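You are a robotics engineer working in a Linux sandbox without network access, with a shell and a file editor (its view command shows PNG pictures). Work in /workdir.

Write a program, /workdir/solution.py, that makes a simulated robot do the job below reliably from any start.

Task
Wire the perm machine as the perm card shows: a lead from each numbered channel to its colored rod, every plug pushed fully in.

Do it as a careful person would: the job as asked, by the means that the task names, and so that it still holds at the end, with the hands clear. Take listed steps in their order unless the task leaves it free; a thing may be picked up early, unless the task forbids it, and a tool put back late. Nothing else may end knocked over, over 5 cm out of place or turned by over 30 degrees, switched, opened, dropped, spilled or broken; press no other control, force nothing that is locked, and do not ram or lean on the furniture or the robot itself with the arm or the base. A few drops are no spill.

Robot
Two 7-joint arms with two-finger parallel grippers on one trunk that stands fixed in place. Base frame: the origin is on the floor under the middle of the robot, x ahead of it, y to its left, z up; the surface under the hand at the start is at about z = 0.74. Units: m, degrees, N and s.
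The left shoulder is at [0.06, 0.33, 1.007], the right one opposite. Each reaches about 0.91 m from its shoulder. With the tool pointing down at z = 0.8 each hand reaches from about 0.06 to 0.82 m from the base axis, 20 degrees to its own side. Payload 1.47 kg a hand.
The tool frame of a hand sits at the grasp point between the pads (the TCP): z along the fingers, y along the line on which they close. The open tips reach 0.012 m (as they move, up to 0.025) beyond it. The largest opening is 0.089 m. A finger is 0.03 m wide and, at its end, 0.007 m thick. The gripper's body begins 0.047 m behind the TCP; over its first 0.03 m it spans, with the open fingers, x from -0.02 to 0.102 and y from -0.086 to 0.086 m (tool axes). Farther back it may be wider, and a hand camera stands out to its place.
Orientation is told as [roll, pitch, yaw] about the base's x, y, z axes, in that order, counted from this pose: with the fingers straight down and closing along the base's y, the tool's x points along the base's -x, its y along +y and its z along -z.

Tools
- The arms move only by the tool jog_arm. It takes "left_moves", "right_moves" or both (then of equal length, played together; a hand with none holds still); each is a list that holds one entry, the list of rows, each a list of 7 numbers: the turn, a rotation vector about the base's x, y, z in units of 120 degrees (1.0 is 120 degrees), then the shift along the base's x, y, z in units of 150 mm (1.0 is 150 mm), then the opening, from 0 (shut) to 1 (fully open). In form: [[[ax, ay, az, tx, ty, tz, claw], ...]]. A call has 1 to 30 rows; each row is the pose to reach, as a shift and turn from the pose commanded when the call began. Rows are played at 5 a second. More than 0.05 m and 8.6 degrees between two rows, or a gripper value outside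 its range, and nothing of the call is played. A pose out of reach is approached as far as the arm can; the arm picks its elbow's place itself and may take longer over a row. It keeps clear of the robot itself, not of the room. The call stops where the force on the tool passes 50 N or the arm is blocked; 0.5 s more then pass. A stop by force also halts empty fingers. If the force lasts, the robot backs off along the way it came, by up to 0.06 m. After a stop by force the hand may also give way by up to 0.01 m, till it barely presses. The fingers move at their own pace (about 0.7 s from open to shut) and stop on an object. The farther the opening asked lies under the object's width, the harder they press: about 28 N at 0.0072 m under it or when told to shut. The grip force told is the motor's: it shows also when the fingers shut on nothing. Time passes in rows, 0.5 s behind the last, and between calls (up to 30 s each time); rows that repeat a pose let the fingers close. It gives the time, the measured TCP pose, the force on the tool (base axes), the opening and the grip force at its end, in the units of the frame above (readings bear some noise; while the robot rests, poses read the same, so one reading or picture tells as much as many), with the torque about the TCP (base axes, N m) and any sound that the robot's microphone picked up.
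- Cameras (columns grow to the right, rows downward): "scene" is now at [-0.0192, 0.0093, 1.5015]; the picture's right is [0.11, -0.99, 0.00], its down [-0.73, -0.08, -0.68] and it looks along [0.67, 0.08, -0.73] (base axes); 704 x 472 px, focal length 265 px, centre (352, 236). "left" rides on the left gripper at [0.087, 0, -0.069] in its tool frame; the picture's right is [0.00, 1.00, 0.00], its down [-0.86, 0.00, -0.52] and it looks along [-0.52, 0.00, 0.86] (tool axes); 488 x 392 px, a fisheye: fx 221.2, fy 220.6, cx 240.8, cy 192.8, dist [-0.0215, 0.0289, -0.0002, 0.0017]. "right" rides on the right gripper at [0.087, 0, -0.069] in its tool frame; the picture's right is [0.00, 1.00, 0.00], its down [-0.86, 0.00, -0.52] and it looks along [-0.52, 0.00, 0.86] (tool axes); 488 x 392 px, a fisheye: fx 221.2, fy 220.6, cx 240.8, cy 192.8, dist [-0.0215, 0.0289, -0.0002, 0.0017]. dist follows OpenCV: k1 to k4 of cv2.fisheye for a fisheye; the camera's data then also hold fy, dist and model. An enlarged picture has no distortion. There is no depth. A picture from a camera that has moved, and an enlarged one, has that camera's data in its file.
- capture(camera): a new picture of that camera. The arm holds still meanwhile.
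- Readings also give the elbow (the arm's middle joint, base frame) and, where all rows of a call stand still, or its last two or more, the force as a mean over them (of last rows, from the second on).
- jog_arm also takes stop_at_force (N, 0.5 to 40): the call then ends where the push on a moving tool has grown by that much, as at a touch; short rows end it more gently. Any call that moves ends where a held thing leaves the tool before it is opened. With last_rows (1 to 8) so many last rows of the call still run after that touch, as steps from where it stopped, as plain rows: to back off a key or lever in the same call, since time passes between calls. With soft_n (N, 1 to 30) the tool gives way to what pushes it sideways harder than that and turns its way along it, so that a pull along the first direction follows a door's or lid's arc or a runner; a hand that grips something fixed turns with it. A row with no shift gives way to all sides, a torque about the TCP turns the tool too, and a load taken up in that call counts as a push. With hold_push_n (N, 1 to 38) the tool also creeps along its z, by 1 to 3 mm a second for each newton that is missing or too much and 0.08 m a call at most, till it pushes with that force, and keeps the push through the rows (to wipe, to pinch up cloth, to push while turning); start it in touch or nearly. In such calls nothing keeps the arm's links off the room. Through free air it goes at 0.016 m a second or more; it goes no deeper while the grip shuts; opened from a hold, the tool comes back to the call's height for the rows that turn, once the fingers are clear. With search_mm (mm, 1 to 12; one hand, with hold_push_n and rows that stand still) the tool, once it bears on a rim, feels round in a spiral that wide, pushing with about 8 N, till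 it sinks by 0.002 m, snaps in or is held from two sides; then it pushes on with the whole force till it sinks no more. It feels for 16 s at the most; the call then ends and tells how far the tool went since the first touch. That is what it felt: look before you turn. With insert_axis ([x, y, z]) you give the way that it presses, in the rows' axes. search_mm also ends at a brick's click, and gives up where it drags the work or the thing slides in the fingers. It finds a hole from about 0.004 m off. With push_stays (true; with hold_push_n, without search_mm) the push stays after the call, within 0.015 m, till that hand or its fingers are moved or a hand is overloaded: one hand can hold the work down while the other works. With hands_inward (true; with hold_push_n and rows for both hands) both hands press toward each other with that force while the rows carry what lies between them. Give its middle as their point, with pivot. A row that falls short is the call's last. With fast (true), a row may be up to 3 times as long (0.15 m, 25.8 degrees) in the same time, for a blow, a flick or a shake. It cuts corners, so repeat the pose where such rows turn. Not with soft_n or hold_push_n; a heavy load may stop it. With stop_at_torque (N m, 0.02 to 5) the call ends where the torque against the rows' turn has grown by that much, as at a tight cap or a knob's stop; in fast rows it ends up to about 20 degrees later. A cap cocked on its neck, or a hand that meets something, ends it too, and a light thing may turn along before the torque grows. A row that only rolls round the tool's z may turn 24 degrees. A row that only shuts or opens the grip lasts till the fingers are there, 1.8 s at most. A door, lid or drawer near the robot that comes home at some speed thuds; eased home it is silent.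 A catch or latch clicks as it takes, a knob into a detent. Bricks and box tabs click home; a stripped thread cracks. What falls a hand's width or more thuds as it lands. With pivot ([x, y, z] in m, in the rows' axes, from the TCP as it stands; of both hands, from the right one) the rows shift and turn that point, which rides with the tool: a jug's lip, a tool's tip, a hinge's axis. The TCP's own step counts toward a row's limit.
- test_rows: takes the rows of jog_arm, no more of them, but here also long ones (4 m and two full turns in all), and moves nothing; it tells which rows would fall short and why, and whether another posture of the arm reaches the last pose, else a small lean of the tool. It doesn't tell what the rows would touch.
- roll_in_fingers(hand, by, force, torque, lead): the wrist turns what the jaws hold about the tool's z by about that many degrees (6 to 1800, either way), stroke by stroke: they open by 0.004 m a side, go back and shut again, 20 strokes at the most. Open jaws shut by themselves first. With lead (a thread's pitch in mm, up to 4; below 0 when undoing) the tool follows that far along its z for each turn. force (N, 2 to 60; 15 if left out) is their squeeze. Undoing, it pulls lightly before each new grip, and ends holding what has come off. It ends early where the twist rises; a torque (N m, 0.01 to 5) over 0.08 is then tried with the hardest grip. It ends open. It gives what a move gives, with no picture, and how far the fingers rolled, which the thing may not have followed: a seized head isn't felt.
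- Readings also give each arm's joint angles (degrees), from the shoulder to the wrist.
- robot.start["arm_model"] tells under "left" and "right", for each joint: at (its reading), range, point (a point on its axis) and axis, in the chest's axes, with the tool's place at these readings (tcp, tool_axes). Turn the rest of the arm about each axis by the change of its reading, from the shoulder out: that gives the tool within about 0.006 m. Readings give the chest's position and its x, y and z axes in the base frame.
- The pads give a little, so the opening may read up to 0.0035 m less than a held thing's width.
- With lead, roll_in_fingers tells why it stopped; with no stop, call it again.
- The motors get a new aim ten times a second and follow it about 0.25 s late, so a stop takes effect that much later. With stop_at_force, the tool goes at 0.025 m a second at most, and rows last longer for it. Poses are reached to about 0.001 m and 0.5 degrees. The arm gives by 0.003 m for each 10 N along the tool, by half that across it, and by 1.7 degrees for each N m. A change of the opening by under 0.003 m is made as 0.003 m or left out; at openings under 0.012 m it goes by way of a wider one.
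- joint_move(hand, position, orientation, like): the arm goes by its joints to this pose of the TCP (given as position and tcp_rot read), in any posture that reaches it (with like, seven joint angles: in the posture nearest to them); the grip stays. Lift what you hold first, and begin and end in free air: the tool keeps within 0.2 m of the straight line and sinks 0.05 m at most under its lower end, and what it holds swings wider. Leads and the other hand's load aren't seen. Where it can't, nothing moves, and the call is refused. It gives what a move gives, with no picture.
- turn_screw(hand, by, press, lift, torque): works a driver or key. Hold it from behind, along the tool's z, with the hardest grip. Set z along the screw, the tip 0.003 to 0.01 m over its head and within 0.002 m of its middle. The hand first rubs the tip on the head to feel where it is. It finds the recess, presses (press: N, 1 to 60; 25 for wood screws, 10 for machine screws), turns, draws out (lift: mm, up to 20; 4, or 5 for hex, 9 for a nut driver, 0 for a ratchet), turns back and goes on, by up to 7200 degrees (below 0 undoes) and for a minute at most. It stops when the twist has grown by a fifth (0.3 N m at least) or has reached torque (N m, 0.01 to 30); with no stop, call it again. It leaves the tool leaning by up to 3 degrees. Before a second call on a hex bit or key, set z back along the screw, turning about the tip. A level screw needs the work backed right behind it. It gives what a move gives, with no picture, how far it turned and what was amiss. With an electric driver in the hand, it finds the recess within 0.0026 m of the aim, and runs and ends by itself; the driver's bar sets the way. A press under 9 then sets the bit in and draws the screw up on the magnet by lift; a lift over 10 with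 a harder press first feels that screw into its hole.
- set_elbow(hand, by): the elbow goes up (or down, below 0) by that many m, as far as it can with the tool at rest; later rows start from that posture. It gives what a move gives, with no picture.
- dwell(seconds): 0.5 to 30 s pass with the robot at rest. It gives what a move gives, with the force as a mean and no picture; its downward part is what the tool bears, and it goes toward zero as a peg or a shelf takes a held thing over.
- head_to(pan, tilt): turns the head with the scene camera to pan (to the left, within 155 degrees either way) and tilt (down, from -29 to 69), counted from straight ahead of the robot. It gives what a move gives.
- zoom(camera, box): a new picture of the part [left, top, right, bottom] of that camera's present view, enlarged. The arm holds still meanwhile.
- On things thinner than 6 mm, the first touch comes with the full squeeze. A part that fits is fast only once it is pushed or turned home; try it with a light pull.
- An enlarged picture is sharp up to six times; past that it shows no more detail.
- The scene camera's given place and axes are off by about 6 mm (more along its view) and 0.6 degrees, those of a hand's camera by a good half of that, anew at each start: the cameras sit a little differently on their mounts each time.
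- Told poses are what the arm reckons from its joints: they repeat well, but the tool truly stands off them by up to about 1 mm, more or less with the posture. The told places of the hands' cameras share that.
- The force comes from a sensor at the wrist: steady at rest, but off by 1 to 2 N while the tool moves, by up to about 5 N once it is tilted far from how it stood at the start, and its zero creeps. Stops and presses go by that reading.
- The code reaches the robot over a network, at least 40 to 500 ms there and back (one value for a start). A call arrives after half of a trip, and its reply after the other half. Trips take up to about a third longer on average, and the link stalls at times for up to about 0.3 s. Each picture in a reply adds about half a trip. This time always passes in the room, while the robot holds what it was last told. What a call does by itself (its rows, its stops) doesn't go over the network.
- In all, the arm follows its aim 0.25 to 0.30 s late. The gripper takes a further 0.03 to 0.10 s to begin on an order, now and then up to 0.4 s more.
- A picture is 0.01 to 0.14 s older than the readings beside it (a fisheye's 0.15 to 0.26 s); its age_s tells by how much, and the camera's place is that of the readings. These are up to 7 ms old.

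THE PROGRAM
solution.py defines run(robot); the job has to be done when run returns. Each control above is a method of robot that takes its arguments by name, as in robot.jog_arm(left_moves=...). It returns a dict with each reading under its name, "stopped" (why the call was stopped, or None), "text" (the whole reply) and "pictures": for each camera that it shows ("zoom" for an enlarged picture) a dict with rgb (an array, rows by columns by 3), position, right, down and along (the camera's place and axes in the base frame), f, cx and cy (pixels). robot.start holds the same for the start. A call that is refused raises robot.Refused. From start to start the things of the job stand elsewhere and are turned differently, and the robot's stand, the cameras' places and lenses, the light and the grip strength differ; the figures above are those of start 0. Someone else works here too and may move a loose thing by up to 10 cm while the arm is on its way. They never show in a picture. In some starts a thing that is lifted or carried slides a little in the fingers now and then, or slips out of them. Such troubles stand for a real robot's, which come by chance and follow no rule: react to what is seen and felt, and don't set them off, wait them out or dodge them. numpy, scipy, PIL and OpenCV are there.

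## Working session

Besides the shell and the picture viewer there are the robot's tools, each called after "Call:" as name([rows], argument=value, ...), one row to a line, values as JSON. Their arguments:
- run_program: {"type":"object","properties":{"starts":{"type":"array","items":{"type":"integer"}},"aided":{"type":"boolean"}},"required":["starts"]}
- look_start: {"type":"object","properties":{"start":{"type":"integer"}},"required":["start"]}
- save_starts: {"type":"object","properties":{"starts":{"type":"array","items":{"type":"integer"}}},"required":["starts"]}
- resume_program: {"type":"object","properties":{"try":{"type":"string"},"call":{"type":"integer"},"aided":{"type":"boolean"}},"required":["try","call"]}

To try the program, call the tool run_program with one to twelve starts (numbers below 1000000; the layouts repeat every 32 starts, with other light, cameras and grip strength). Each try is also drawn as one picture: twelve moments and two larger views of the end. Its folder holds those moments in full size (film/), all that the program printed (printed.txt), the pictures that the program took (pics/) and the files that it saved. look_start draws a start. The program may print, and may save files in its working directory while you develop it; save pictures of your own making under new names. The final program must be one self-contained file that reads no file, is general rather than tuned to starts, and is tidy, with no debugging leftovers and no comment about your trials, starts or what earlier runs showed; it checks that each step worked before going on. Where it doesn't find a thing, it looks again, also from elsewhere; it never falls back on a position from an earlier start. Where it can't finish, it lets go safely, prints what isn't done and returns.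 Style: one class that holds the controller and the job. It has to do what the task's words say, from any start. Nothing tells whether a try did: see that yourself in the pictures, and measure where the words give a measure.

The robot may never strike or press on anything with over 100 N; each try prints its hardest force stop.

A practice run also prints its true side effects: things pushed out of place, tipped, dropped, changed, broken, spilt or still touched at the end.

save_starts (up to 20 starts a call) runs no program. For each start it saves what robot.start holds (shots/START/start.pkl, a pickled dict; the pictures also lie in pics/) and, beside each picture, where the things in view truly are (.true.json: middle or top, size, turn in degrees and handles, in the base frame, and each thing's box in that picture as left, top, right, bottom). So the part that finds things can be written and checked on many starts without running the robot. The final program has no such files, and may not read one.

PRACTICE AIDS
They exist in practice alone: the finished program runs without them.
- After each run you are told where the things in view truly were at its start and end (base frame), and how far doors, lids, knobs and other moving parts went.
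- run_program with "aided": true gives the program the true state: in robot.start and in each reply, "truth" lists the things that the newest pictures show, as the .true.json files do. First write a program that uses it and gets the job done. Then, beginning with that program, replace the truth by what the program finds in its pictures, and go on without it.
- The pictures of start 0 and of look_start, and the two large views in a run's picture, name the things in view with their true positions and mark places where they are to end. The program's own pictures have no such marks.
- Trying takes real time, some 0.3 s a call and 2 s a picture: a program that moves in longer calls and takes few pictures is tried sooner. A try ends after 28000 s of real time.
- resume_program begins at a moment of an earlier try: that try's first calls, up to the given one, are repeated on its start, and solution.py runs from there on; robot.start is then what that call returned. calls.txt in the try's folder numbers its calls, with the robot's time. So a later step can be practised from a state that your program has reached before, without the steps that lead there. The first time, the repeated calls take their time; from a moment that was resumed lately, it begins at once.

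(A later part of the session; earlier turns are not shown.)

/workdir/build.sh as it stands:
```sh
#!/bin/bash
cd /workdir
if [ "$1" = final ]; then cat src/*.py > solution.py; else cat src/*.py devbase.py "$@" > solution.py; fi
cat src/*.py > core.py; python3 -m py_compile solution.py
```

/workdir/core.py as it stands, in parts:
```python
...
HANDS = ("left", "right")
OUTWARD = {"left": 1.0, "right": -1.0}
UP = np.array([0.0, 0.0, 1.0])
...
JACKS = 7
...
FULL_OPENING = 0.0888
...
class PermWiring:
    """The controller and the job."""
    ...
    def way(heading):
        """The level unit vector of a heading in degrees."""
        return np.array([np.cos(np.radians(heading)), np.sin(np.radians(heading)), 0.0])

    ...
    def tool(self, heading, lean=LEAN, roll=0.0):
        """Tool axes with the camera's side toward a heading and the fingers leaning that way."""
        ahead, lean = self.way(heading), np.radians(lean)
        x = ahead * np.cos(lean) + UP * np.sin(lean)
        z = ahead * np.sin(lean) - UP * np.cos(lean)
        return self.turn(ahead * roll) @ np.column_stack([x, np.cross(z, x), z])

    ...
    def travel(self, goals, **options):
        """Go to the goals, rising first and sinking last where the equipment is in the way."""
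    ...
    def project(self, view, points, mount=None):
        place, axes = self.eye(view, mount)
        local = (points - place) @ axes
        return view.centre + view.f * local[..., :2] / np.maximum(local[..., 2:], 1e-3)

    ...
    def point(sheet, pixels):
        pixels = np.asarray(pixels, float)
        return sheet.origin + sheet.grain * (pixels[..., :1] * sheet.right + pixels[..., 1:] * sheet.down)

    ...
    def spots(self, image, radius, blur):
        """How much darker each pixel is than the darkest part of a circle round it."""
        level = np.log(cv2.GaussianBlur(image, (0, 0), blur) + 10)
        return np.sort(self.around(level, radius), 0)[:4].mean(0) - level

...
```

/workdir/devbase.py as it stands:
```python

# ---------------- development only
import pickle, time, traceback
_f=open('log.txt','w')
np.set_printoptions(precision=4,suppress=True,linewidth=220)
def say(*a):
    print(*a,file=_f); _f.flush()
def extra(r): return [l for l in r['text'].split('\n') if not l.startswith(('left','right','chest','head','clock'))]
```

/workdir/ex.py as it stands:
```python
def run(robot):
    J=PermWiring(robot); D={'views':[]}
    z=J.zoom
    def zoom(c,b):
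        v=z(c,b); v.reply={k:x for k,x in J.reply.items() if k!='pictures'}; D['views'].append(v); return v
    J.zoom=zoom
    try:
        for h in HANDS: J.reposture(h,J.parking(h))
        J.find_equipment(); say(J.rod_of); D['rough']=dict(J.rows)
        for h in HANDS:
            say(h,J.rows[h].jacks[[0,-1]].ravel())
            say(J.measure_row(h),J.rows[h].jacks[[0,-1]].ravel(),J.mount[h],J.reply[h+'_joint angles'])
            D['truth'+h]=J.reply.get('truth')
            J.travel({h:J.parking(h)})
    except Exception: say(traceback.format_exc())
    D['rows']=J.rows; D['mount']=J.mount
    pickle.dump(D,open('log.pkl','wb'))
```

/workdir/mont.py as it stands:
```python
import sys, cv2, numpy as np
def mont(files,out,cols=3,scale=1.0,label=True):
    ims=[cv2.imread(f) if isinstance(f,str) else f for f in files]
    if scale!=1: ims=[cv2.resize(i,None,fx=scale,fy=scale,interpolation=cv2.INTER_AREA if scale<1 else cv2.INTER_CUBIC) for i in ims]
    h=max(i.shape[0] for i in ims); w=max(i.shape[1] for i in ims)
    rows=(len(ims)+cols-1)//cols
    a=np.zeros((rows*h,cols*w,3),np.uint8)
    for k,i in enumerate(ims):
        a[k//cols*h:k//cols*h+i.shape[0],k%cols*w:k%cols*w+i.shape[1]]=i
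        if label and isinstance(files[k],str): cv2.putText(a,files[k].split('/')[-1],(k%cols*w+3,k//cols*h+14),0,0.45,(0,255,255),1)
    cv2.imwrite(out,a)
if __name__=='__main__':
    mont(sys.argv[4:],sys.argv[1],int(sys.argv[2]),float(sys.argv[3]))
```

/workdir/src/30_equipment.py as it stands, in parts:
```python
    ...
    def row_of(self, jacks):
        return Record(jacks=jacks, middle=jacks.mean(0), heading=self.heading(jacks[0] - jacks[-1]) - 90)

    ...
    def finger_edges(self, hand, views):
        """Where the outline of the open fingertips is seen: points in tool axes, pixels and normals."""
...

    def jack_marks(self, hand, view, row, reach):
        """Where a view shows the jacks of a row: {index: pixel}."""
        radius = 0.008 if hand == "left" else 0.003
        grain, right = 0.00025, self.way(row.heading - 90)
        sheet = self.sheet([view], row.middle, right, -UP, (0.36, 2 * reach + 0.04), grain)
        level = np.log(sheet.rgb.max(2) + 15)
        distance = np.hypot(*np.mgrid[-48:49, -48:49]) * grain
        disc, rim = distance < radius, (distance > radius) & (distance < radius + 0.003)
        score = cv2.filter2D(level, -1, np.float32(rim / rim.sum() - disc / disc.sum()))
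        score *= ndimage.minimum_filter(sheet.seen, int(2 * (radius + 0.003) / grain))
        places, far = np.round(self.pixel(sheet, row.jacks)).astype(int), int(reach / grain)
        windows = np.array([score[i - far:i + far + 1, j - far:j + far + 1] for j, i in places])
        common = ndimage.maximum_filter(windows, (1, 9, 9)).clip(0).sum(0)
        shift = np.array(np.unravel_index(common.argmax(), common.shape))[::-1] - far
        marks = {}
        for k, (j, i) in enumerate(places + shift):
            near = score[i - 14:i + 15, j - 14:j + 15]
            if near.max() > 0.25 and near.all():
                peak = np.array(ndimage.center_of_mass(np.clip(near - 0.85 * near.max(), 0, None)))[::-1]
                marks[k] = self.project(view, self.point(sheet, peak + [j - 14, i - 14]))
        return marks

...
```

View /workdir/pics/a.png

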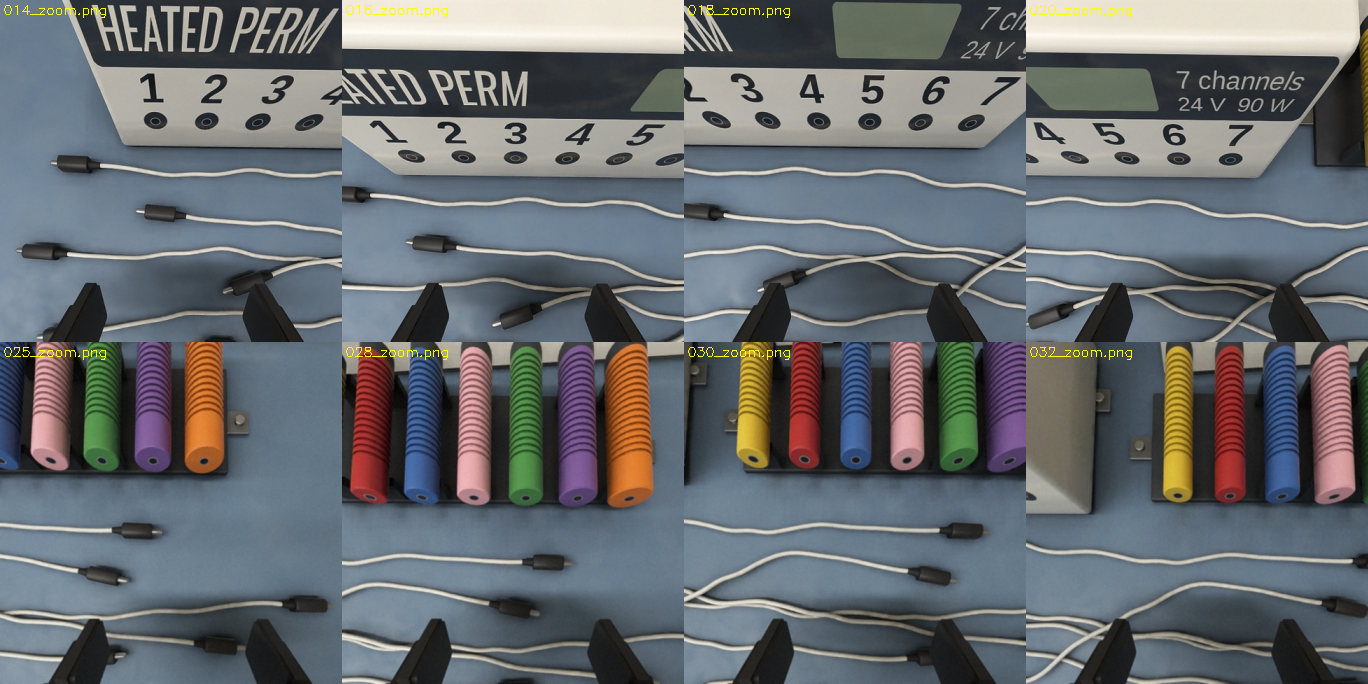

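```bash
cd /workdir && python3 - <<'E'
s=open('src/30_equipment.py').read()
i=s.index('    def jack_marks(')
s=s[:i]+'''    def jack_marks(self, hand, view, row):
        """The pixels at which a view shows round dark spots of a jack's size."""
        radius = 0.008 if hand == "left" else 0.003
        grain = radius / 12
        sheet = self.sheet([view], row.middle, self.way(row.heading - 90), -UP, (0.34, 0.09), grain)
        bright = sheet.rgb.max(2)
        score = self.spots(bright, 19, 4.0) * ndimage.minimum_filter(sheet.seen, 45)
        distance = np.hypot(*np.mgrid[-18:19, -18:19])
        disc, rim = distance < 12, (distance >= 12) & (distance < 17)
        match = cv2.filter2D(np.log(bright + 15), -1, np.float32(rim / rim.sum() - disc / disc.sum()))
        marks = []
        for i, j in np.argwhere((score == ndimage.maximum_filter(score, 25)) & (score > 0.35)):
            near = cv2.getRectSubPix(match, (21, 21), (int(j), int(i)))
            if near.max() > 0.2:
                peak = np.array(ndimage.center_of_mass(np.clip(near - 0.8 * near.max(), 0, None)))[::-1]
                marks.append(self.project(view, self.point(sheet, peak + [j - 10, i - 10])))
        return np.array(marks + [[-1e3, -1e3]])

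    def fit_row(self, hand, views, fingers):
        """The row of jacks and the camera's mount that explain the views, or None."""
        row, shares = self.rows[hand], np.linspace(0, 1, JACKS)[:, None]
        points, pixels, normals = fingers
        marks = [self.jack_marks(hand, view, row) for view in views]

        def misses(jacks, mount):
            offsets = [self.project(view, jacks, mount)[..., None, :] - found for view, found in zip(views, marks)]
            return np.array([np.take_along_axis(o, (o ** 2).sum(-1, keepdims=True).argmin(-2, keepdims=True), -2)[..., 0, :]
                             for o in offsets])

        def jacks(unknown):
            return unknown[6:9] + shares * (unknown[9:] - unknown[6:9])

        def errors(unknown, used):
            outline = ((self.project(views[-1], points, unknown[:6]) - pixels) * normals).sum(1)
            return np.concatenate([outline, misses(jacks(unknown), unknown[:6])[used].ravel(),
                                   unknown[:3] / 0.01, unknown[3:6] / 0.6])

        across = np.arange(-0.03, 0.031, 0.002)
        shifts = np.array(list(product(across, across, (-0.005, 0.0, 0.005))))
        votes = np.exp(-(misses(row.jacks + shifts[:, None], np.zeros(6)) ** 2).sum(-1) / 50).sum((0, 2))
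        unknown = np.concatenate([np.zeros(6), *(row.jacks[[0, -1]] + shifts[votes.argmax()])])
        for slack in (9, 3):
            used = np.linalg.norm(misses(jacks(unknown), unknown[:6]), axis=-1) < slack
            unknown = least_squares(errors, unknown, args=(used,), loss="soft_l1", f_scale=0.5,
                                    x_scale=[0.001] * 3 + [0.2] * 3 + [0.001] * 6).x
        if len(points) < 25 or used.sum() < 12 or not used.any(0).all() or np.abs(unknown[:3]).max() > 0.015:
            return None
        return self.row_of(jacks(unknown)), unknown[:6]

    def measure_row(self, hand):
        """Measure a row of jacks, and how the hand's camera sits, from several places before the row."""
        row, views = self.rows[hand], []
        self.opening[hand] = FULL_OPENING
        for across, back, up, lean in ((0.10, 0.17, 0.10, 45), (0.07, 0.12, 0.02, 35), (0.0, 0.22, 0.03, 50),
                                       (-0.07, 0.12, 0.02, 35), (-0.10, 0.17, 0.10, 45)):
            place = row.middle + self.way(row.heading + 90) * across * OUTWARD[hand] - self.way(row.heading) * back
            self.travel({hand: (place + UP * up, self.tool(row.heading, lean))})
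            views.append(self.zoom(hand, [110, 10, 370, 280]))
        fitted = self.fit_row(hand, views, self.finger_edges(hand, views))
        if fitted:
            self.rows[hand], self.mount[hand] = fitted
        return bool(fitted)
'''
open('src/30_equipment.py','w').write(s)
E
./build.sh ex.py
cat > t4.py <<'E'
import sys,pickle
from core import *
np.set_printoptions(precision=4,suppress=True,linewidth=220)
class Rb: pass
for d in sys.argv[1:]:
    D=pickle.load(open(d+'/log.pkl','rb'))
    for h in HANDS:
        vs=[v for v in D['views'] if v.camera==h]
        if not vs: continue
        rb=Rb(); rb.start=vs[-1].reply; J=PermWiring(rb); J.rows=dict(D['rough'])
        F=J.finger_edges(h,vs); r=J.fit_row(h,vs,F)
        print(d,h,len(F[0]),[len(J.jack_marks(h,v,J.rows[h]))-1 for v in vs],r and (r[0].jacks[[0,-1]].ravel(),r[1]))
E
python3 t4.py runs/012_start{2,7,12,14}
```

```text
runs/012_start2 left 42 [6, 8, 8, 4] (array([0.6584, 0.3237, 0.7772, 0.6599, 0.0861, 0.7731]), array([-0.0036, -0.0062, -0.0011, -1.7241,  0.4265, -0.3013]))
runs/012_start2 right 42 [6, 7, 6, 4] (array([ 0.6603, -0.0355,  0.7786,  0.6605, -0.2755,  0.7787]), array([-0.0024,  0.0011, -0.001 , -0.096 , -0.01  , -0.0497]))
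runs/012_start7 left 42 [5, 6, 7, 5] (array([0.5593, 0.3734, 0.7766, 0.5588, 0.1339, 0.777 ]), array([ 0.0017, -0.0024, -0.0047, -1.2453,  0.1377, -0.1475]))
runs/012_start7 right 42 [5, 8, 6, 4] (array([ 0.5597,  0.0151,  0.7781,  0.5599, -0.225 ,  0.7776]), array([-0.0042,  0.0004,  0.0023, -0.0219,  0.027 ,  0.1748]))
runs/012_start12 left 42 [4, 6, 8, 5] (array([0.6125, 0.424 , 0.7783, 0.6104, 0.1839, 0.779 ]), array([-0.0042, -0.0003,  0.0026,  0.1501, -0.3437,  0.1451]))
runs/012_start12 right 42 [5, 8, 6, 5] (array([ 0.6096,  0.065 ,  0.7803,  0.6103, -0.1751,  0.7787]), array([-0.0029, -0.0005, -0.0039,  0.0063, -0.056 ,  0.2247]))
runs/012_start14 left 42 [7, 8, 8, 5] (array([0.5615, 0.3748, 0.7775, 0.5609, 0.1344, 0.7786]), array([-0.0007,  0.001 , -0.0024,  0.041 ,  0.4634,  0.1193]))
```

```bash
cd /workdir && cat > t5.py <<'E'
import sys,pickle
from core import *
from mont import mont
np.set_printoptions(precision=4,suppress=True,linewidth=220)
class Rb: pass
d=sys.argv[1]; h=sys.argv[2]
D=pickle.load(open(d+'/log.pkl','rb'))
vs=[v for v in D['views'] if v.camera==h]
rb=Rb(); rb.start=vs[-1].reply; J=PermWiring(rb); J.rows=dict(D['rough'])
F=J.finger_edges(h,vs); r=J.fit_row(h,vs,F); ims=[]
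for v in vs:
    m=J.jack_marks(h,v,J.rows[h]); p=J.project(v,r[0].jacks,r[1])
    o=m[np.linalg.norm(p[:,None]-m,axis=2).argmin(1)]-p
    print(v.reply[h+'_position'],v.reply[h+'_tcp_rot'],v.reply[h+'_joint angles']); print([np.round(x,2).tolist() for x in o if abs(x).max()<9])
    im=cv2.resize(v.rgb[...,::-1],None,fx=2,fy=2)
    for q in m: cv2.circle(im,tuple(np.int32(q*2)),3,(0,0,255),-1)
    for q in p: cv2.circle(im,tuple(np.int32(q*2)),6,(0,255,0),1)
    ims.append(im[150:560])
mont(ims,'pics/a.png',2,0.75)
E
python3 t5.py runs/012_start2 left;python3 t5.py runs/012_start7 left; python3 t5.py runs/012_start12 left;python3 t5.py runs/012_start2 right;  python3 t5.py runs/012_start2 left >/dev/null
```

```text
[0.5196, 0.3084, 0.8099] [-0.3, 35.1, -179.8] [32.0, 12.1, -30.3, 156.6, -8.7, -22.5, 13.5]
[[-0.19, 0.0], [0.7, -0.69], [0.84, 0.7], [4.24, -1.52]]
[0.5495, 0.2434, 0.8098] [-0.2, 35.1, -179.8] [45.1, 17.3, -31.2, 149.0, 4.9, -17.7, 12.9]
[[5.44, 2.53], [0.31, 0.16], [-0.88, -1.09], [-0.64, 0.24], [0.04, 0.94]]
[0.5197, 0.1731, 0.8106] [-0.1, 35.2, -179.9] [72.2, 20.0, -42.8, 149.3, 23.6, -15.0, 10.4]
[[0.71, 1.96], [-0.76, 0.3], [-2.27, -0.46], [-0.63, -1.13], [0.36, 0.41], [-0.07, 0.44]]
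[0.5507, 0.1079, 0.8102] [-0.2, 35.2, -179.8] [78.0, 29.4, -44.3, 137.0, 28.0, -6.7, 14.2]
[[-0.28, -1.03], [0.49, -0.1], [0.81, -0.69], [1.76, -3.39]]
[0.4074, 0.3564, 0.8102] [-0.1, 34.9, 179.5] [47.5, -6.2, -55.4, 177.9, -0.9, -28.8, -8.9]
[[0.31, -0.04], [-0.09, 0.01], [0.06, -0.03], [0.01, -0.06]]
[0.437, 0.2909, 0.81] [-0.1, 34.8, 179.5] [56.0, 1.3, -42.8, 171.7, 14.3, -27.5, -1.7]
[[-0.51, 0.14], [-0.51, 0.0], [-0.27, 0.05], [-0.1, 0.11], [-0.04, 0.1]]
[0.4052, 0.222, 0.8097] [-0.1, 34.9, 179.5] [69.6, 2.2, -29.7, 170.4, 46.9, -28.5, -8.6]
[[0.5, -0.22], [0.49, 0.02], [0.3, -0.04], [0.29, -0.04], [0.12, 0.08], [0.07, 0.06]]
[0.4353, 0.1559, 0.8101] [-0.1, 34.9, 179.5] [80.2, 12.3, -31.9, 156.0, 63.4, -21.9, -16.1]
[[-0.12, 0.0], [-0.09, 0.02], [-0.18, -0.09], [-0.18, -0.1]]
[0.4609, 0.4122, 0.8104] [-0.1, 35.2, 179.9] [88.0, -19.4, -98.7, 165.1, 22.8, -24.9, -41.1]
[[-0.62, -0.2], [-0.24, -0.31], [-0.4, 0.21]]
[0.4905, 0.3468, 0.81] [0.0, 35.1, 180.0] [118.4, -17.5, -112.2, 159.8, 36.2, -27.9, -38.2]
[[-0.31, -0.17], [0.2, -0.27], [0.96, 0.15], [0.46, -0.42], [0.18, -0.42]]
[0.4607, 0.2766, 0.8101] [0.0, 35.2, 179.9] [133.8, -15.8, -110.4, 162.5, 48.8, -34.1, -33.5]
[[0.11, 0.36], [0.71, 0.46], [0.86, 0.35], [0.82, 0.45], [0.57, 0.37], [-0.08, 0.44]]
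[0.4904, 0.2114, 0.8095] [0.0, 35.0, 179.9] [157.5, -24.1, -121.8, 148.4, 66.8, -39.1, -45.3]
[[-0.87, 0.6], [-0.66, -0.3], [-0.64, -0.62], [-0.6, -0.87]]
[0.5219, -0.2543, 0.8107] [0.2, 35.0, -179.8] [-114.6, -20.0, 119.7, 153.2, -29.5, -21.3, 43.1]
[[0.33, 0.3], [0.17, 0.18], [-0.05, 0.13], [-0.03, 0.01]]
[0.5518, -0.1902, 0.8105] [0.3, 34.9, -179.7] [-113.8, -23.9, 127.6, 144.2, -26.1, -14.3, 49.0]
[[-0.3, -0.36], [-0.39, -0.21], [-0.43, -0.32], [-0.32, -0.29], [-0.25, -0.24], [-0.18, -0.25]]
[0.5212, -0.1195, 0.8102] [0.3, 34.9, -179.6] [-95.2, -26.5, 121.6, 144.4, -18.2, -9.4, 53.8]
[[0.35, -0.02], [0.25, 0.06], [0.29, 0.24], [0.31, 0.15], [0.37, 0.11], [0.4, 0.22]]
[0.5505, -0.0548, 0.8091] [0.4, 34.9, -179.7] [-101.2, -31.2, 132.1, 131.6, -15.1, -1.4, 56.0]
[[-0.28, -0.04], [-0.16, 0.03], [-0.03, 0.18], [0.02, 0.04]]
```

View /workdir/pics/a.png

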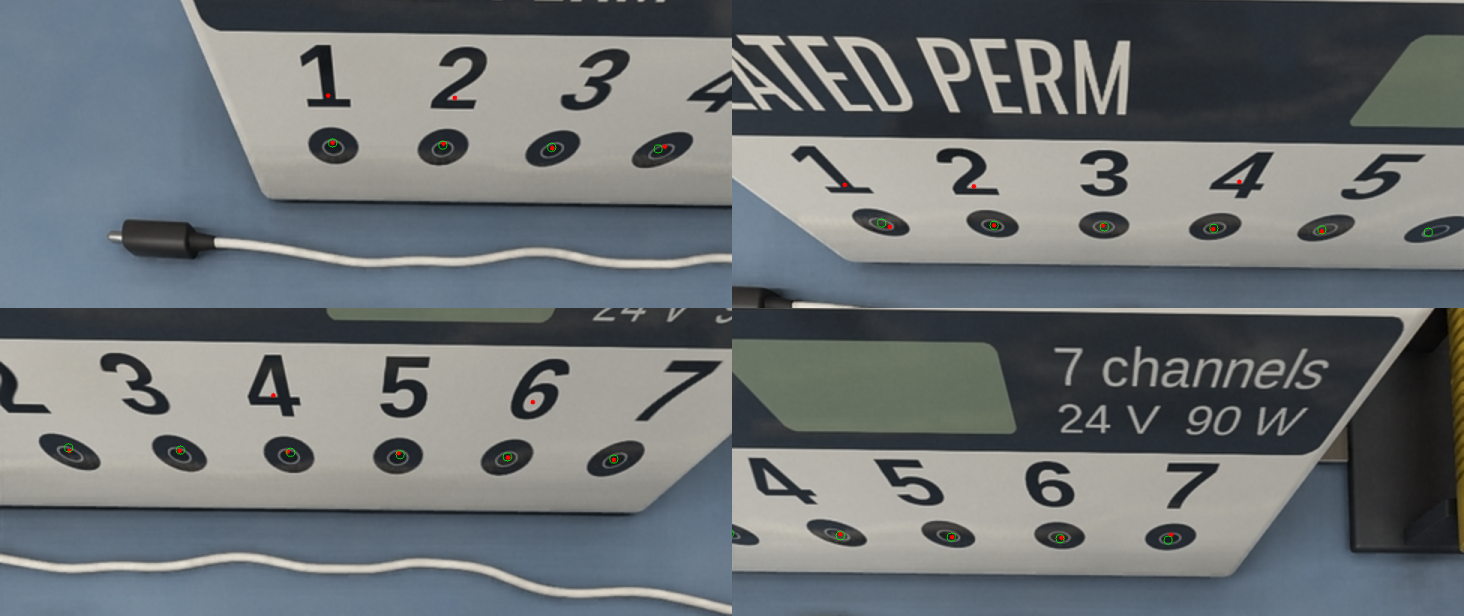

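```bash
cd /workdir && python3 - <<'E'
s=open('src/30_equipment.py').read()
i=s.index('    def jack_marks('); j=s.index('    def fit_row(')
s=s[:i]+'''    def jack_marks(self, hand, view, row):
        """The pixels at which a view shows round dark spots of a jack's size."""
        grain = (0.009 if hand == "left" else 0.003) / 12
        sheet = self.sheet([view], row.middle, self.way(row.heading - 90), -UP, (0.34, 0.09), grain)
        bright = sheet.rgb.max(2)
        score = self.spots(bright, 19, 4.0) * ndimage.minimum_filter(sheet.seen, 45)
        distance, marks = np.hypot(*np.mgrid[-24:25, -24:25]), [[-1e3, -1e3]]
        for i, j in np.argwhere((score == ndimage.maximum_filter(score, 25)) & (score > 0.35)):
            near = cv2.getRectSubPix(bright, (49, 49), (int(j), int(i)))
            low, high = np.percentile(near[distance < 9], 25), np.percentile(near[abs(distance - 18) < 2], 40)
            labels, _ = ndimage.label(ndimage.binary_fill_holes((near < (low + high) / 2) & (distance < 22)))
            spot = (labels == labels[24, 24]) & (labels > 0)
            if not 200 < spot.sum() < 800:
                continue
            pixels = np.argwhere(spot)[:, ::-1]
            spread = np.sqrt(np.linalg.eigvalsh(np.cov(pixels.T)))
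            if spread[0] > 0.6 * spread[1] and spot.sum() > 0.93 * 4 * np.pi * spread.prod():
                marks.append(self.project(view, self.point(sheet, pixels.mean(0) + [j - 24, i - 24])))
        return np.array(marks)

'''+s[j:]
open('src/30_equipment.py','w').write(s)
E
./build.sh ex.py; python3 t4.py runs/012_start{2,7,12,14}; python3 t5.py runs/012_start2 left;python3 t5.py runs/012_start2 right
```

```text
runs/012_start2 left 42 [4, 5, 6, 4] (array([0.6591, 0.3236, 0.7832, 0.6609, 0.0864, 0.7808]), array([-0.0033, -0.0007, -0.0028,  1.2349,  0.2914, -0.3065]))
runs/012_start2 right 42 [5, 6, 6, 4] (array([ 0.6602, -0.0355,  0.7786,  0.6604, -0.2755,  0.7787]), array([-0.0024,  0.0011, -0.001 , -0.0991, -0.0118, -0.0503]))
runs/012_start7 left 42 [4, 5, 5, 4] (array([0.559 , 0.3733, 0.7767, 0.5588, 0.1339, 0.7767]), array([ 0.0017, -0.0026, -0.0047, -1.3411,  0.1647, -0.1294]))
runs/012_start7 right 42 [5, 6, 6, 4] (array([ 0.5597,  0.0151,  0.7781,  0.56  , -0.225 ,  0.7775]), array([-0.0042,  0.0005,  0.0023, -0.0149,  0.0208,  0.1728]))
runs/012_start12 left 42 [3, 5, 6, 4] (array([0.6124, 0.424 , 0.7784, 0.6105, 0.1839, 0.779 ]), array([-0.0041, -0.0002,  0.0026,  0.1726, -0.3782,  0.1357]))
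runs/012_start12 right 42 [4, 6, 6, 4] (array([ 0.6096,  0.065 ,  0.7803,  0.6103, -0.1751,  0.7787]), array([-0.0029, -0.0004, -0.0039,  0.0205, -0.0611,  0.2242]))
runs/012_start14 left 42 [4, 5, 6, 4] (array([0.5602, 0.375 , 0.7779, 0.5601, 0.1347, 0.7777]), array([ 0.0006,  0.0005, -0.0023, -0.2488, -0.0886,  0.1367]))
[0.5196, 0.3084, 0.8099] [-0.3, 35.1, -179.8] [32.0, 12.1, -30.3, 156.6, -8.7, -22.5, 13.5]
[[0.15, 0.15], [0.16, 0.24], [0.63, 0.28], [1.58, 0.35]]
[0.5495, 0.2434, 0.8098] [-0.2, 35.1, -179.8] [45.1, 17.3, -31.2, 149.0, 4.9, -17.7, 12.9]
[[0.21, -0.99], [-0.22, -0.75], [-0.42, -0.61], [-0.22, -0.34], [0.42, -0.21]]
[0.5197, 0.1731, 0.8106] [-0.1, 35.2, -179.9] [72.2, 20.0, -42.8, 149.3, 23.6, -15.0, 10.4]
[[0.14, 0.97], [-0.54, 0.9], [-0.91, 0.85], [-1.0, 0.76], [-0.62, 0.78], [-0.07, 0.72]]
[0.5507, 0.1079, 0.8102] [-0.2, 35.2, -179.8] [78.0, 29.4, -44.3, 137.0, 28.0, -6.7, 14.2]
[[-0.11, -0.98], [-0.07, -0.84], [0.44, -0.72], [1.26, -0.65]]
[0.5219, -0.2543, 0.8107] [0.2, 35.0, -179.8] [-114.6, -20.0, 119.7, 153.2, -29.5, -21.3, 43.1]
[[0.29, 0.26], [0.17, 0.17], [-0.02, 0.14], [-0.04, 0.03]]
[0.5518, -0.1902, 0.8105] [0.3, 34.9, -179.7] [-113.8, -23.9, 127.6, 144.2, -26.1, -14.3, 49.0]
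[[-0.32, -0.37], [-0.38, -0.21], [-0.39, -0.31], [-0.35, -0.28], [-0.23, -0.26], [-0.22, -0.22]]
[0.5212, -0.1195, 0.8102] [0.3, 34.9, -179.6] [-95.2, -26.5, 121.6, 144.4, -18.2, -9.4, 53.8]
[[0.37, 0.0], [0.28, 0.06], [0.3, 0.25], [0.32, 0.13], [0.36, 0.1], [0.41, 0.21]]
[0.5505, -0.0548, 0.8091] [0.4, 34.9, -179.7] [-101.2, -31.2, 132.1, 131.6, -15.1, -1.4, 56.0]
[[-0.28, -0.03], [-0.17, 0.02], [-0.08, 0.19], [0.07, 0.03]]
```

Call:
run_program(starts=[2,7,14,5])

```text
start 2: the program ran to its end; ended at 43 s after 32 calls; force stops 0; side effects: none; picture: runs/013_start2/film.png
truly, at the start (base frame, m): perm lead middle [0.379, 0.018, 0.742]; perm lead plug middle [0.397, 0.328, 0.747], turned 19.0 degrees; perm lead plug middle [0.361, -0.292, 0.747], turned 16.0 degrees; perm lead middle [0.544, -0.065, 0.743]; perm lead plug middle [0.531, 0.242, 0.747], turned -96.0 degrees; perm lead plug middle [0.547, -0.375, 0.747], turned 16.0 degrees; perm lead middle [0.463, -0.045, 0.742]; perm lead plug middle [0.473, 0.265, 0.747], turned 160.0 degrees; perm lead plug middle [0.455, -0.356, 0.747], turned 17.0 degrees; perm lead middle [0.628, 0.093, 0.742]; perm lead plug middle [0.641, 0.403, 0.747], turned 158.0 degrees; perm lead plug middle [0.616, -0.218, 0.747], turned 94.0 degrees; perm lead middle [0.532, 0.122, 0.742]; perm lead plug middle [0.557, 0.43, 0.747], turned 17.0 degrees; perm lead plug middle [0.499, -0.186, 0.747], turned 164.0 degrees; perm lead middle [0.533, 0.107, 0.744]
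truly, at the end (base frame, m): perm lead middle [0.379, 0.018, 0.742]; perm lead plug middle [0.397, 0.328, 0.747], turned 19.0 degrees; perm lead plug middle [0.361, -0.292, 0.747], turned 16.0 degrees; perm lead middle [0.544, -0.065, 0.743]; perm lead plug middle [0.531, 0.242, 0.747], turned -96.0 degrees; perm lead plug middle [0.547, -0.375, 0.747], turned 16.0 degrees; perm lead middle [0.463, -0.045, 0.742]; perm lead plug middle [0.473, 0.265, 0.747], turned 160.0 degrees; perm lead plug middle [0.455, -0.356, 0.747], turned 17.0 degrees; perm lead middle [0.628, 0.093, 0.742]; perm lead plug middle [0.641, 0.403, 0.747], turned 158.0 degrees; perm lead plug middle [0.616, -0.218, 0.747], turned 94.0 degrees; perm lead middle [0.532, 0.122, 0.742]; perm lead plug middle [0.557, 0.43, 0.747], turned 17.0 degrees; perm lead plug middle [0.499, -0.186, 0.747], turned 164.0 degrees; perm lead middle [0.533, 0.107, 0.744]

start 7: the program ran to its end; ended at 48 s after 32 calls; force stops 0; side effects: none; picture: runs/013_start7/film.png
truly, at the start (base frame, m): perm lead middle [0.298, 0.138, 0.742]; perm lead plug middle [0.308, 0.449, 0.747], turned 20.0 degrees; perm lead plug middle [0.288, -0.172, 0.747], turned 17.0 degrees; perm lead middle [0.34, 0.102, 0.742]; perm lead plug middle [0.34, 0.413, 0.747], turned 161.0 degrees; perm lead plug middle [0.34, -0.209, 0.747], turned 18.0 degrees; perm lead middle [0.364, 0.026, 0.742]; perm lead plug middle [0.376, 0.337, 0.747], turned 159.0 degrees; perm lead plug middle [0.353, -0.284, 0.747], turned 17.0 degrees; perm lead middle [0.492, 0.175, 0.742]; perm lead plug middle [0.474, 0.485, 0.747], turned 164.0 degrees; perm lead plug middle [0.51, -0.135, 0.747], turned 97.0 degrees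; perm lead middle [0.43, 0.026, 0.742]; perm lead plug middle [0.422, 0.335, 0.747], turned 32.0 degrees; perm lead plug middle [0.444, -0.283, 0.747], turned 161.0 degrees; perm lead middle [0.431, 0.145, 0.744]
truly, at the end (base frame, m): perm lead middle [0.298, 0.138, 0.742]; perm lead plug middle [0.308, 0.449, 0.747], turned 20.0 degrees; perm lead plug middle [0.288, -0.172, 0.747], turned 17.0 degrees; perm lead middle [0.34, 0.102, 0.742]; perm lead plug middle [0.34, 0.413, 0.747], turned 161.0 degrees; perm lead plug middle [0.34, -0.209, 0.747], turned 18.0 degrees; perm lead middle [0.364, 0.026, 0.742]; perm lead plug middle [0.376, 0.337, 0.747], turned 159.0 degrees; perm lead plug middle [0.353, -0.284, 0.747], turned 17.0 degrees; perm lead middle [0.492, 0.175, 0.742]; perm lead plug middle [0.474, 0.485, 0.747], turned 164.0 degrees; perm lead plug middle [0.51, -0.135, 0.747], turned 97.0 degrees; perm lead middle [0.43, 0.026, 0.742]; perm lead plug middle [0.422, 0.335, 0.747], turned 32.0 degrees; perm lead plug middle [0.444, -0.283, 0.747], turned 161.0 degrees; perm lead middle [0.431, 0.145, 0.744]

start 14: the program ran to its end; ended at 20 s after 15 calls; force stops 0; side effects: none; picture: runs/013_start14/film.png
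truly, at the start (base frame, m): perm lead middle [0.249, 0.17, 0.742]; perm lead plug middle [0.259, 0.481, 0.747], turned 20.0 degrees; perm lead plug middle [0.238, -0.14, 0.747], turned 17.0 degrees; perm lead middle [0.303, 0.105, 0.742]; perm lead plug middle [0.33, 0.415, 0.747], turned 156.0 degrees; perm lead plug middle [0.276, -0.204, 0.747], turned 13.0 degrees; perm lead middle [0.346, 0.028, 0.742]; perm lead plug middle [0.363, 0.338, 0.747], turned 158.0 degrees; perm lead plug middle [0.33, -0.282, 0.747], turned 16.0 degrees; perm lead middle [0.384, 0.129, 0.743]; perm lead plug middle [0.387, 0.438, 0.747], turned 162.0 degrees; perm lead plug middle [0.31, -0.165, 0.747], turned -141.0 degrees; perm lead middle [0.411, 0.029, 0.742]; perm lead plug middle [0.414, 0.339, 0.747], turned 22.0 degrees; perm lead plug middle [0.409, -0.279, 0.747], turned 171.0 degrees; perm lead middle [0.469, 0.216, 0.743]
truly, at the end (base frame, m): perm lead middle [0.249, 0.17, 0.742]; perm lead plug middle [0.259, 0.481, 0.747], turned 20.0 degrees; perm lead plug middle [0.238, -0.14, 0.747], turned 17.0 degrees; perm lead middle [0.303, 0.105, 0.742]; perm lead plug middle [0.33, 0.415, 0.747], turned 156.0 degrees; perm lead plug middle [0.276, -0.204, 0.747], turned 13.0 degrees; perm lead middle [0.346, 0.028, 0.742]; perm lead plug middle [0.363, 0.338, 0.747], turned 158.0 degrees; perm lead plug middle [0.33, -0.282, 0.747], turned 16.0 degrees; perm lead middle [0.384, 0.129, 0.743]; perm lead plug middle [0.387, 0.438, 0.747], turned 162.0 degrees; perm lead plug middle [0.31, -0.165, 0.747], turned -141.0 degrees; perm lead middle [0.411, 0.029, 0.742]; perm lead plug middle [0.414, 0.339, 0.747], turned 22.0 degrees; perm lead plug middle [0.409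, -0.279, 0.747], turned 171.0 degrees; perm lead middle [0.469, 0.216, 0.743]

start 5: the program ran to its end; ended at 21 s after 15 calls; force stops 0; side effects: none; picture: runs/013_start5/film.png
truly, at the start (base frame, m): perm lead middle [0.306, 0.113, 0.742]; perm lead plug middle [0.293, 0.423, 0.747], turned 25.0 degrees; perm lead plug middle [0.32, -0.197, 0.747], turned 23.0 degrees; perm lead middle [0.355, 0.194, 0.743]; perm lead plug middle [0.355, 0.502, 0.747], turned 158.0 degrees; perm lead plug middle [0.454, -0.082, 0.748], turned 19.0 degrees; perm lead middle [0.397, 0.106, 0.742]; perm lead plug middle [0.416, 0.416, 0.747], turned 158.0 degrees; perm lead plug middle [0.379, -0.204, 0.747], turned 16.0 degrees; perm lead middle [0.432, 0.2, 0.742]; perm lead plug middle [0.426, 0.511, 0.747], turned 161.0 degrees; perm lead plug middle [0.439, -0.111, 0.747], turned 156.0 degrees; perm lead middle [0.566, 0.023, 0.746]; perm lead plug middle [0.578, 0.333, 0.747], turned -179.0 degrees; perm lead plug middle [0.56, -0.286, 0.747], turned 7.0 degrees; perm lead middle [0.515, 0.191, 0.742]
truly, at the end (base frame, m): perm lead middle [0.306, 0.113, 0.742]; perm lead plug middle [0.293, 0.423, 0.747], turned 25.0 degrees; perm lead plug middle [0.32, -0.197, 0.747], turned 23.0 degrees; perm lead middle [0.355, 0.194, 0.743]; perm lead plug middle [0.355, 0.502, 0.747], turned 158.0 degrees; perm lead plug middle [0.454, -0.082, 0.748], turned 19.0 degrees; perm lead middle [0.397, 0.106, 0.742]; perm lead plug middle [0.416, 0.416, 0.747], turned 158.0 degrees; perm lead plug middle [0.379, -0.204, 0.747], turned 16.0 degrees; perm lead middle [0.432, 0.2, 0.742]; perm lead plug middle [0.426, 0.511, 0.747], turned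 161.0 degrees; perm lead plug middle [0.439, -0.111, 0.747], turned 156.0 degrees; perm lead middle [0.566, 0.023, 0.746]; perm lead plug middle [0.578, 0.333, 0.747], turned -179.0 degrees; perm lead plug middle [0.56, -0.286, 0.747], turned 7.0 degrees; perm lead middle [0.515, 0.191, 0.742]
```

```bash
cd /workdir && for s in 2 7 14 5; do echo == $s; cat runs/013_start$s/log.txt | tail -12; done; tail -3 runs/013_start14/calls.txt | cut -c1-600; python3 t5.py runs/013_start2 left;python3 t5.py runs/013_start7 left
```

```text
== 2
[2, 0, 4, 1, 6, 3, 5]
left [0.669 0.329 0.78  0.67  0.088 0.78 ]
True [0.6601 0.3263 0.7769 0.6606 0.086  0.7776] [-0.0044 -0.0039 -0.0015 -0.423   0.3872 -0.4546] [111.0, 27.7, -64.2, 141.5, 78.7, -11.4, -25.1]
right [ 0.671 -0.033  0.78   0.672 -0.275  0.78 ]
True [ 0.6596 -0.0356  0.7792  0.6599 -0.2751  0.7791] [-0.0016  0.0009 -0.0015 -0.4047 -0.2447 -0.1701] [-62.2, -33.8, 102.1, 145.2, 5.3, -4.9, 46.0]
== 7
[2, 0, 4, 1, 6, 3, 5]
left [0.557 0.374 0.78  0.555 0.136 0.78 ]
True [0.5587 0.3729 0.78   0.5597 0.1347 0.7803] [ 0.0014 -0.001  -0.0055 -0.5214  0.2543 -0.1704] [41.4, -24.7, -10.1, 165.2, -95.4, 25.1, 116.5]
right [ 0.555  0.018  0.78   0.553 -0.218  0.78 ]
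True [ 0.5597  0.0154  0.7781  0.5602 -0.2249  0.778 ] [-0.0044 -0.0001  0.0014 -0.2398  0.0336  0.0862] [32.6, -1.3, 23.5, 142.5, -76.2, 36.8, 120.1]
== 14
    say(J.measure_row(h),J.rows[h].jacks[[0,-1]].ravel(),J.mount[h],J.reply[h+'_joint angles'])
        ~~~~~~~~~~~~~^^^
  File "solution.py", line 490, in measure_row
    self.travel({hand: (place + UP * up, self.tool(row.heading, lean))})
    ~~~~~~~~~~~^^^^^^^^^^^^^^^^^^^^^^^^^^^^^^^^^^^^^^^^^^^^^^^^^^^^^^^^^
  File "solution.py", line 220, in travel
    self.go(stage, **options)
    ~~~~~~~^^^^^^^^^^^^^^^^^^
  File "solution.py", line 195, in go
    raise self.Setback(f"the {short[0]} hand did not get where it was sent")
<run_path>.PermWiring.Setback: the left hand did not get where it was sent

== 5
    say(J.measure_row(h),J.rows[h].jacks[[0,-1]].ravel(),J.mount[h],J.reply[h+'_joint angles'])
        ~~~~~~~~~~~~~^^^
  File "solution.py", line 490, in measure_row
    self.travel({hand: (place + UP * up, self.tool(row.heading, lean))})
    ~~~~~~~~~~~^^^^^^^^^^^^^^^^^^^^^^^^^^^^^^^^^^^^^^^^^^^^^^^^^^^^^^^^^
  File "solution.py", line 220, in travel
    self.go(stage, **options)
    ~~~~~~~^^^^^^^^^^^^^^^^^^
  File "solution.py", line 195, in go
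    raise self.Setback(f"the {short[0]} hand did not get where it was sent")
<run_path>.PermWiring.Setback: the left hand did not get where it was sent

13 18.4 s jog_arm
14 18.7 s zoom
15 20.3 s jog_arm
[0.4998, 0.3074, 0.8793] [0.0, 44.9, -179.5] [29.6, -3.5, -19.8, 165.1, 17.9, -27.5, -9.5]
[[0.25, -0.04], [0.28, -0.05], [0.47, -0.16], [0.52, -0.12], [0.61, -0.19], [0.66, -0.08]]
[0.5491, 0.2775, 0.7994] [0.2, 34.9, -179.6] [24.9, 17.1, -16.1, 149.9, 4.4, -20.8, 6.7]
[[0.05, -0.0], [-0.2, -0.02], [-0.28, 0.02], [-0.56, 0.06]]
[0.4496, 0.2085, 0.8102] [0.1, 50.1, -179.7] [47.8, 21.8, -10.7, 166.1, 31.9, -54.1, 9.7]
[[0.13, 0.07], [0.24, 0.2], [0.27, 0.24], [0.18, 0.25], [0.14, 0.33], [-0.01, 0.39], [-0.1, 0.51]]
[0.5501, 0.1379, 0.8] [0.2, 34.9, -179.7] [63.6, 26.8, -28.0, 135.4, 56.5, -11.9, -17.0]
[[-0.02, -0.04], [0.08, -0.02], [0.16, -0.06], [0.14, -0.01]]
[0.5002, 0.1081, 0.88] [0.1, 45.1, -179.8] [111.0, 27.7, -64.2, 141.5, 78.7, -11.4, -25.1]
[[-0.88, -0.09], [-0.67, -0.14], [-0.57, -0.19], [-0.44, -0.24], [-0.32, -0.21], [-0.39, -0.27]]
[0.3864, 0.3564, 0.8795] [0.0, 45.0, 179.5] [27.0, -51.8, -66.1, 174.8, -116.1, 18.1, 67.0]
[[-0.59, -0.69], [-0.55, -0.49], [-0.47, -0.29], [-0.34, -0.19], [-0.14, 0.03], [0.22, 0.15]]
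[0.4371, 0.327, 0.7995] [-0.1, 35.0, 179.5] [73.7, -44.3, -92.3, 159.8, -123.8, 31.4, 86.3]
[[0.86, 0.15], [0.39, 0.54], [0.28, 0.91], [0.05, 1.32]]
[0.3359, 0.2572, 0.8099] [0.2, 50.1, 179.8] [32.6, -28.8, -19.8, 181.1, -143.6, 29.7, 149.6]
[[-0.21, -0.31], [-0.22, -0.19], [-0.2, -0.12], [-0.08, 0.08], [0.07, 0.21], [0.33, 0.27], [0.68, 0.35]]
[0.4357, 0.1854, 0.7996] [0.1, 34.7, 179.6] [38.0, 2.3, -20.3, 149.6, -119.7, 10.5, 134.9]
[[-1.1, -1.35], [-0.88, -1.04], [-0.58, -0.81], [-0.2, -0.48]]
[0.385, 0.1567, 0.8804] [0.0, 45.1, 179.4] [41.4, -24.7, -10.1, 165.2, -95.4, 25.1, 116.5]
[[0.49, -0.08], [0.47, 0.07], [0.36, 0.25], [0.38, 0.38], [0.48, 0.57], [0.54, 0.67]]
```

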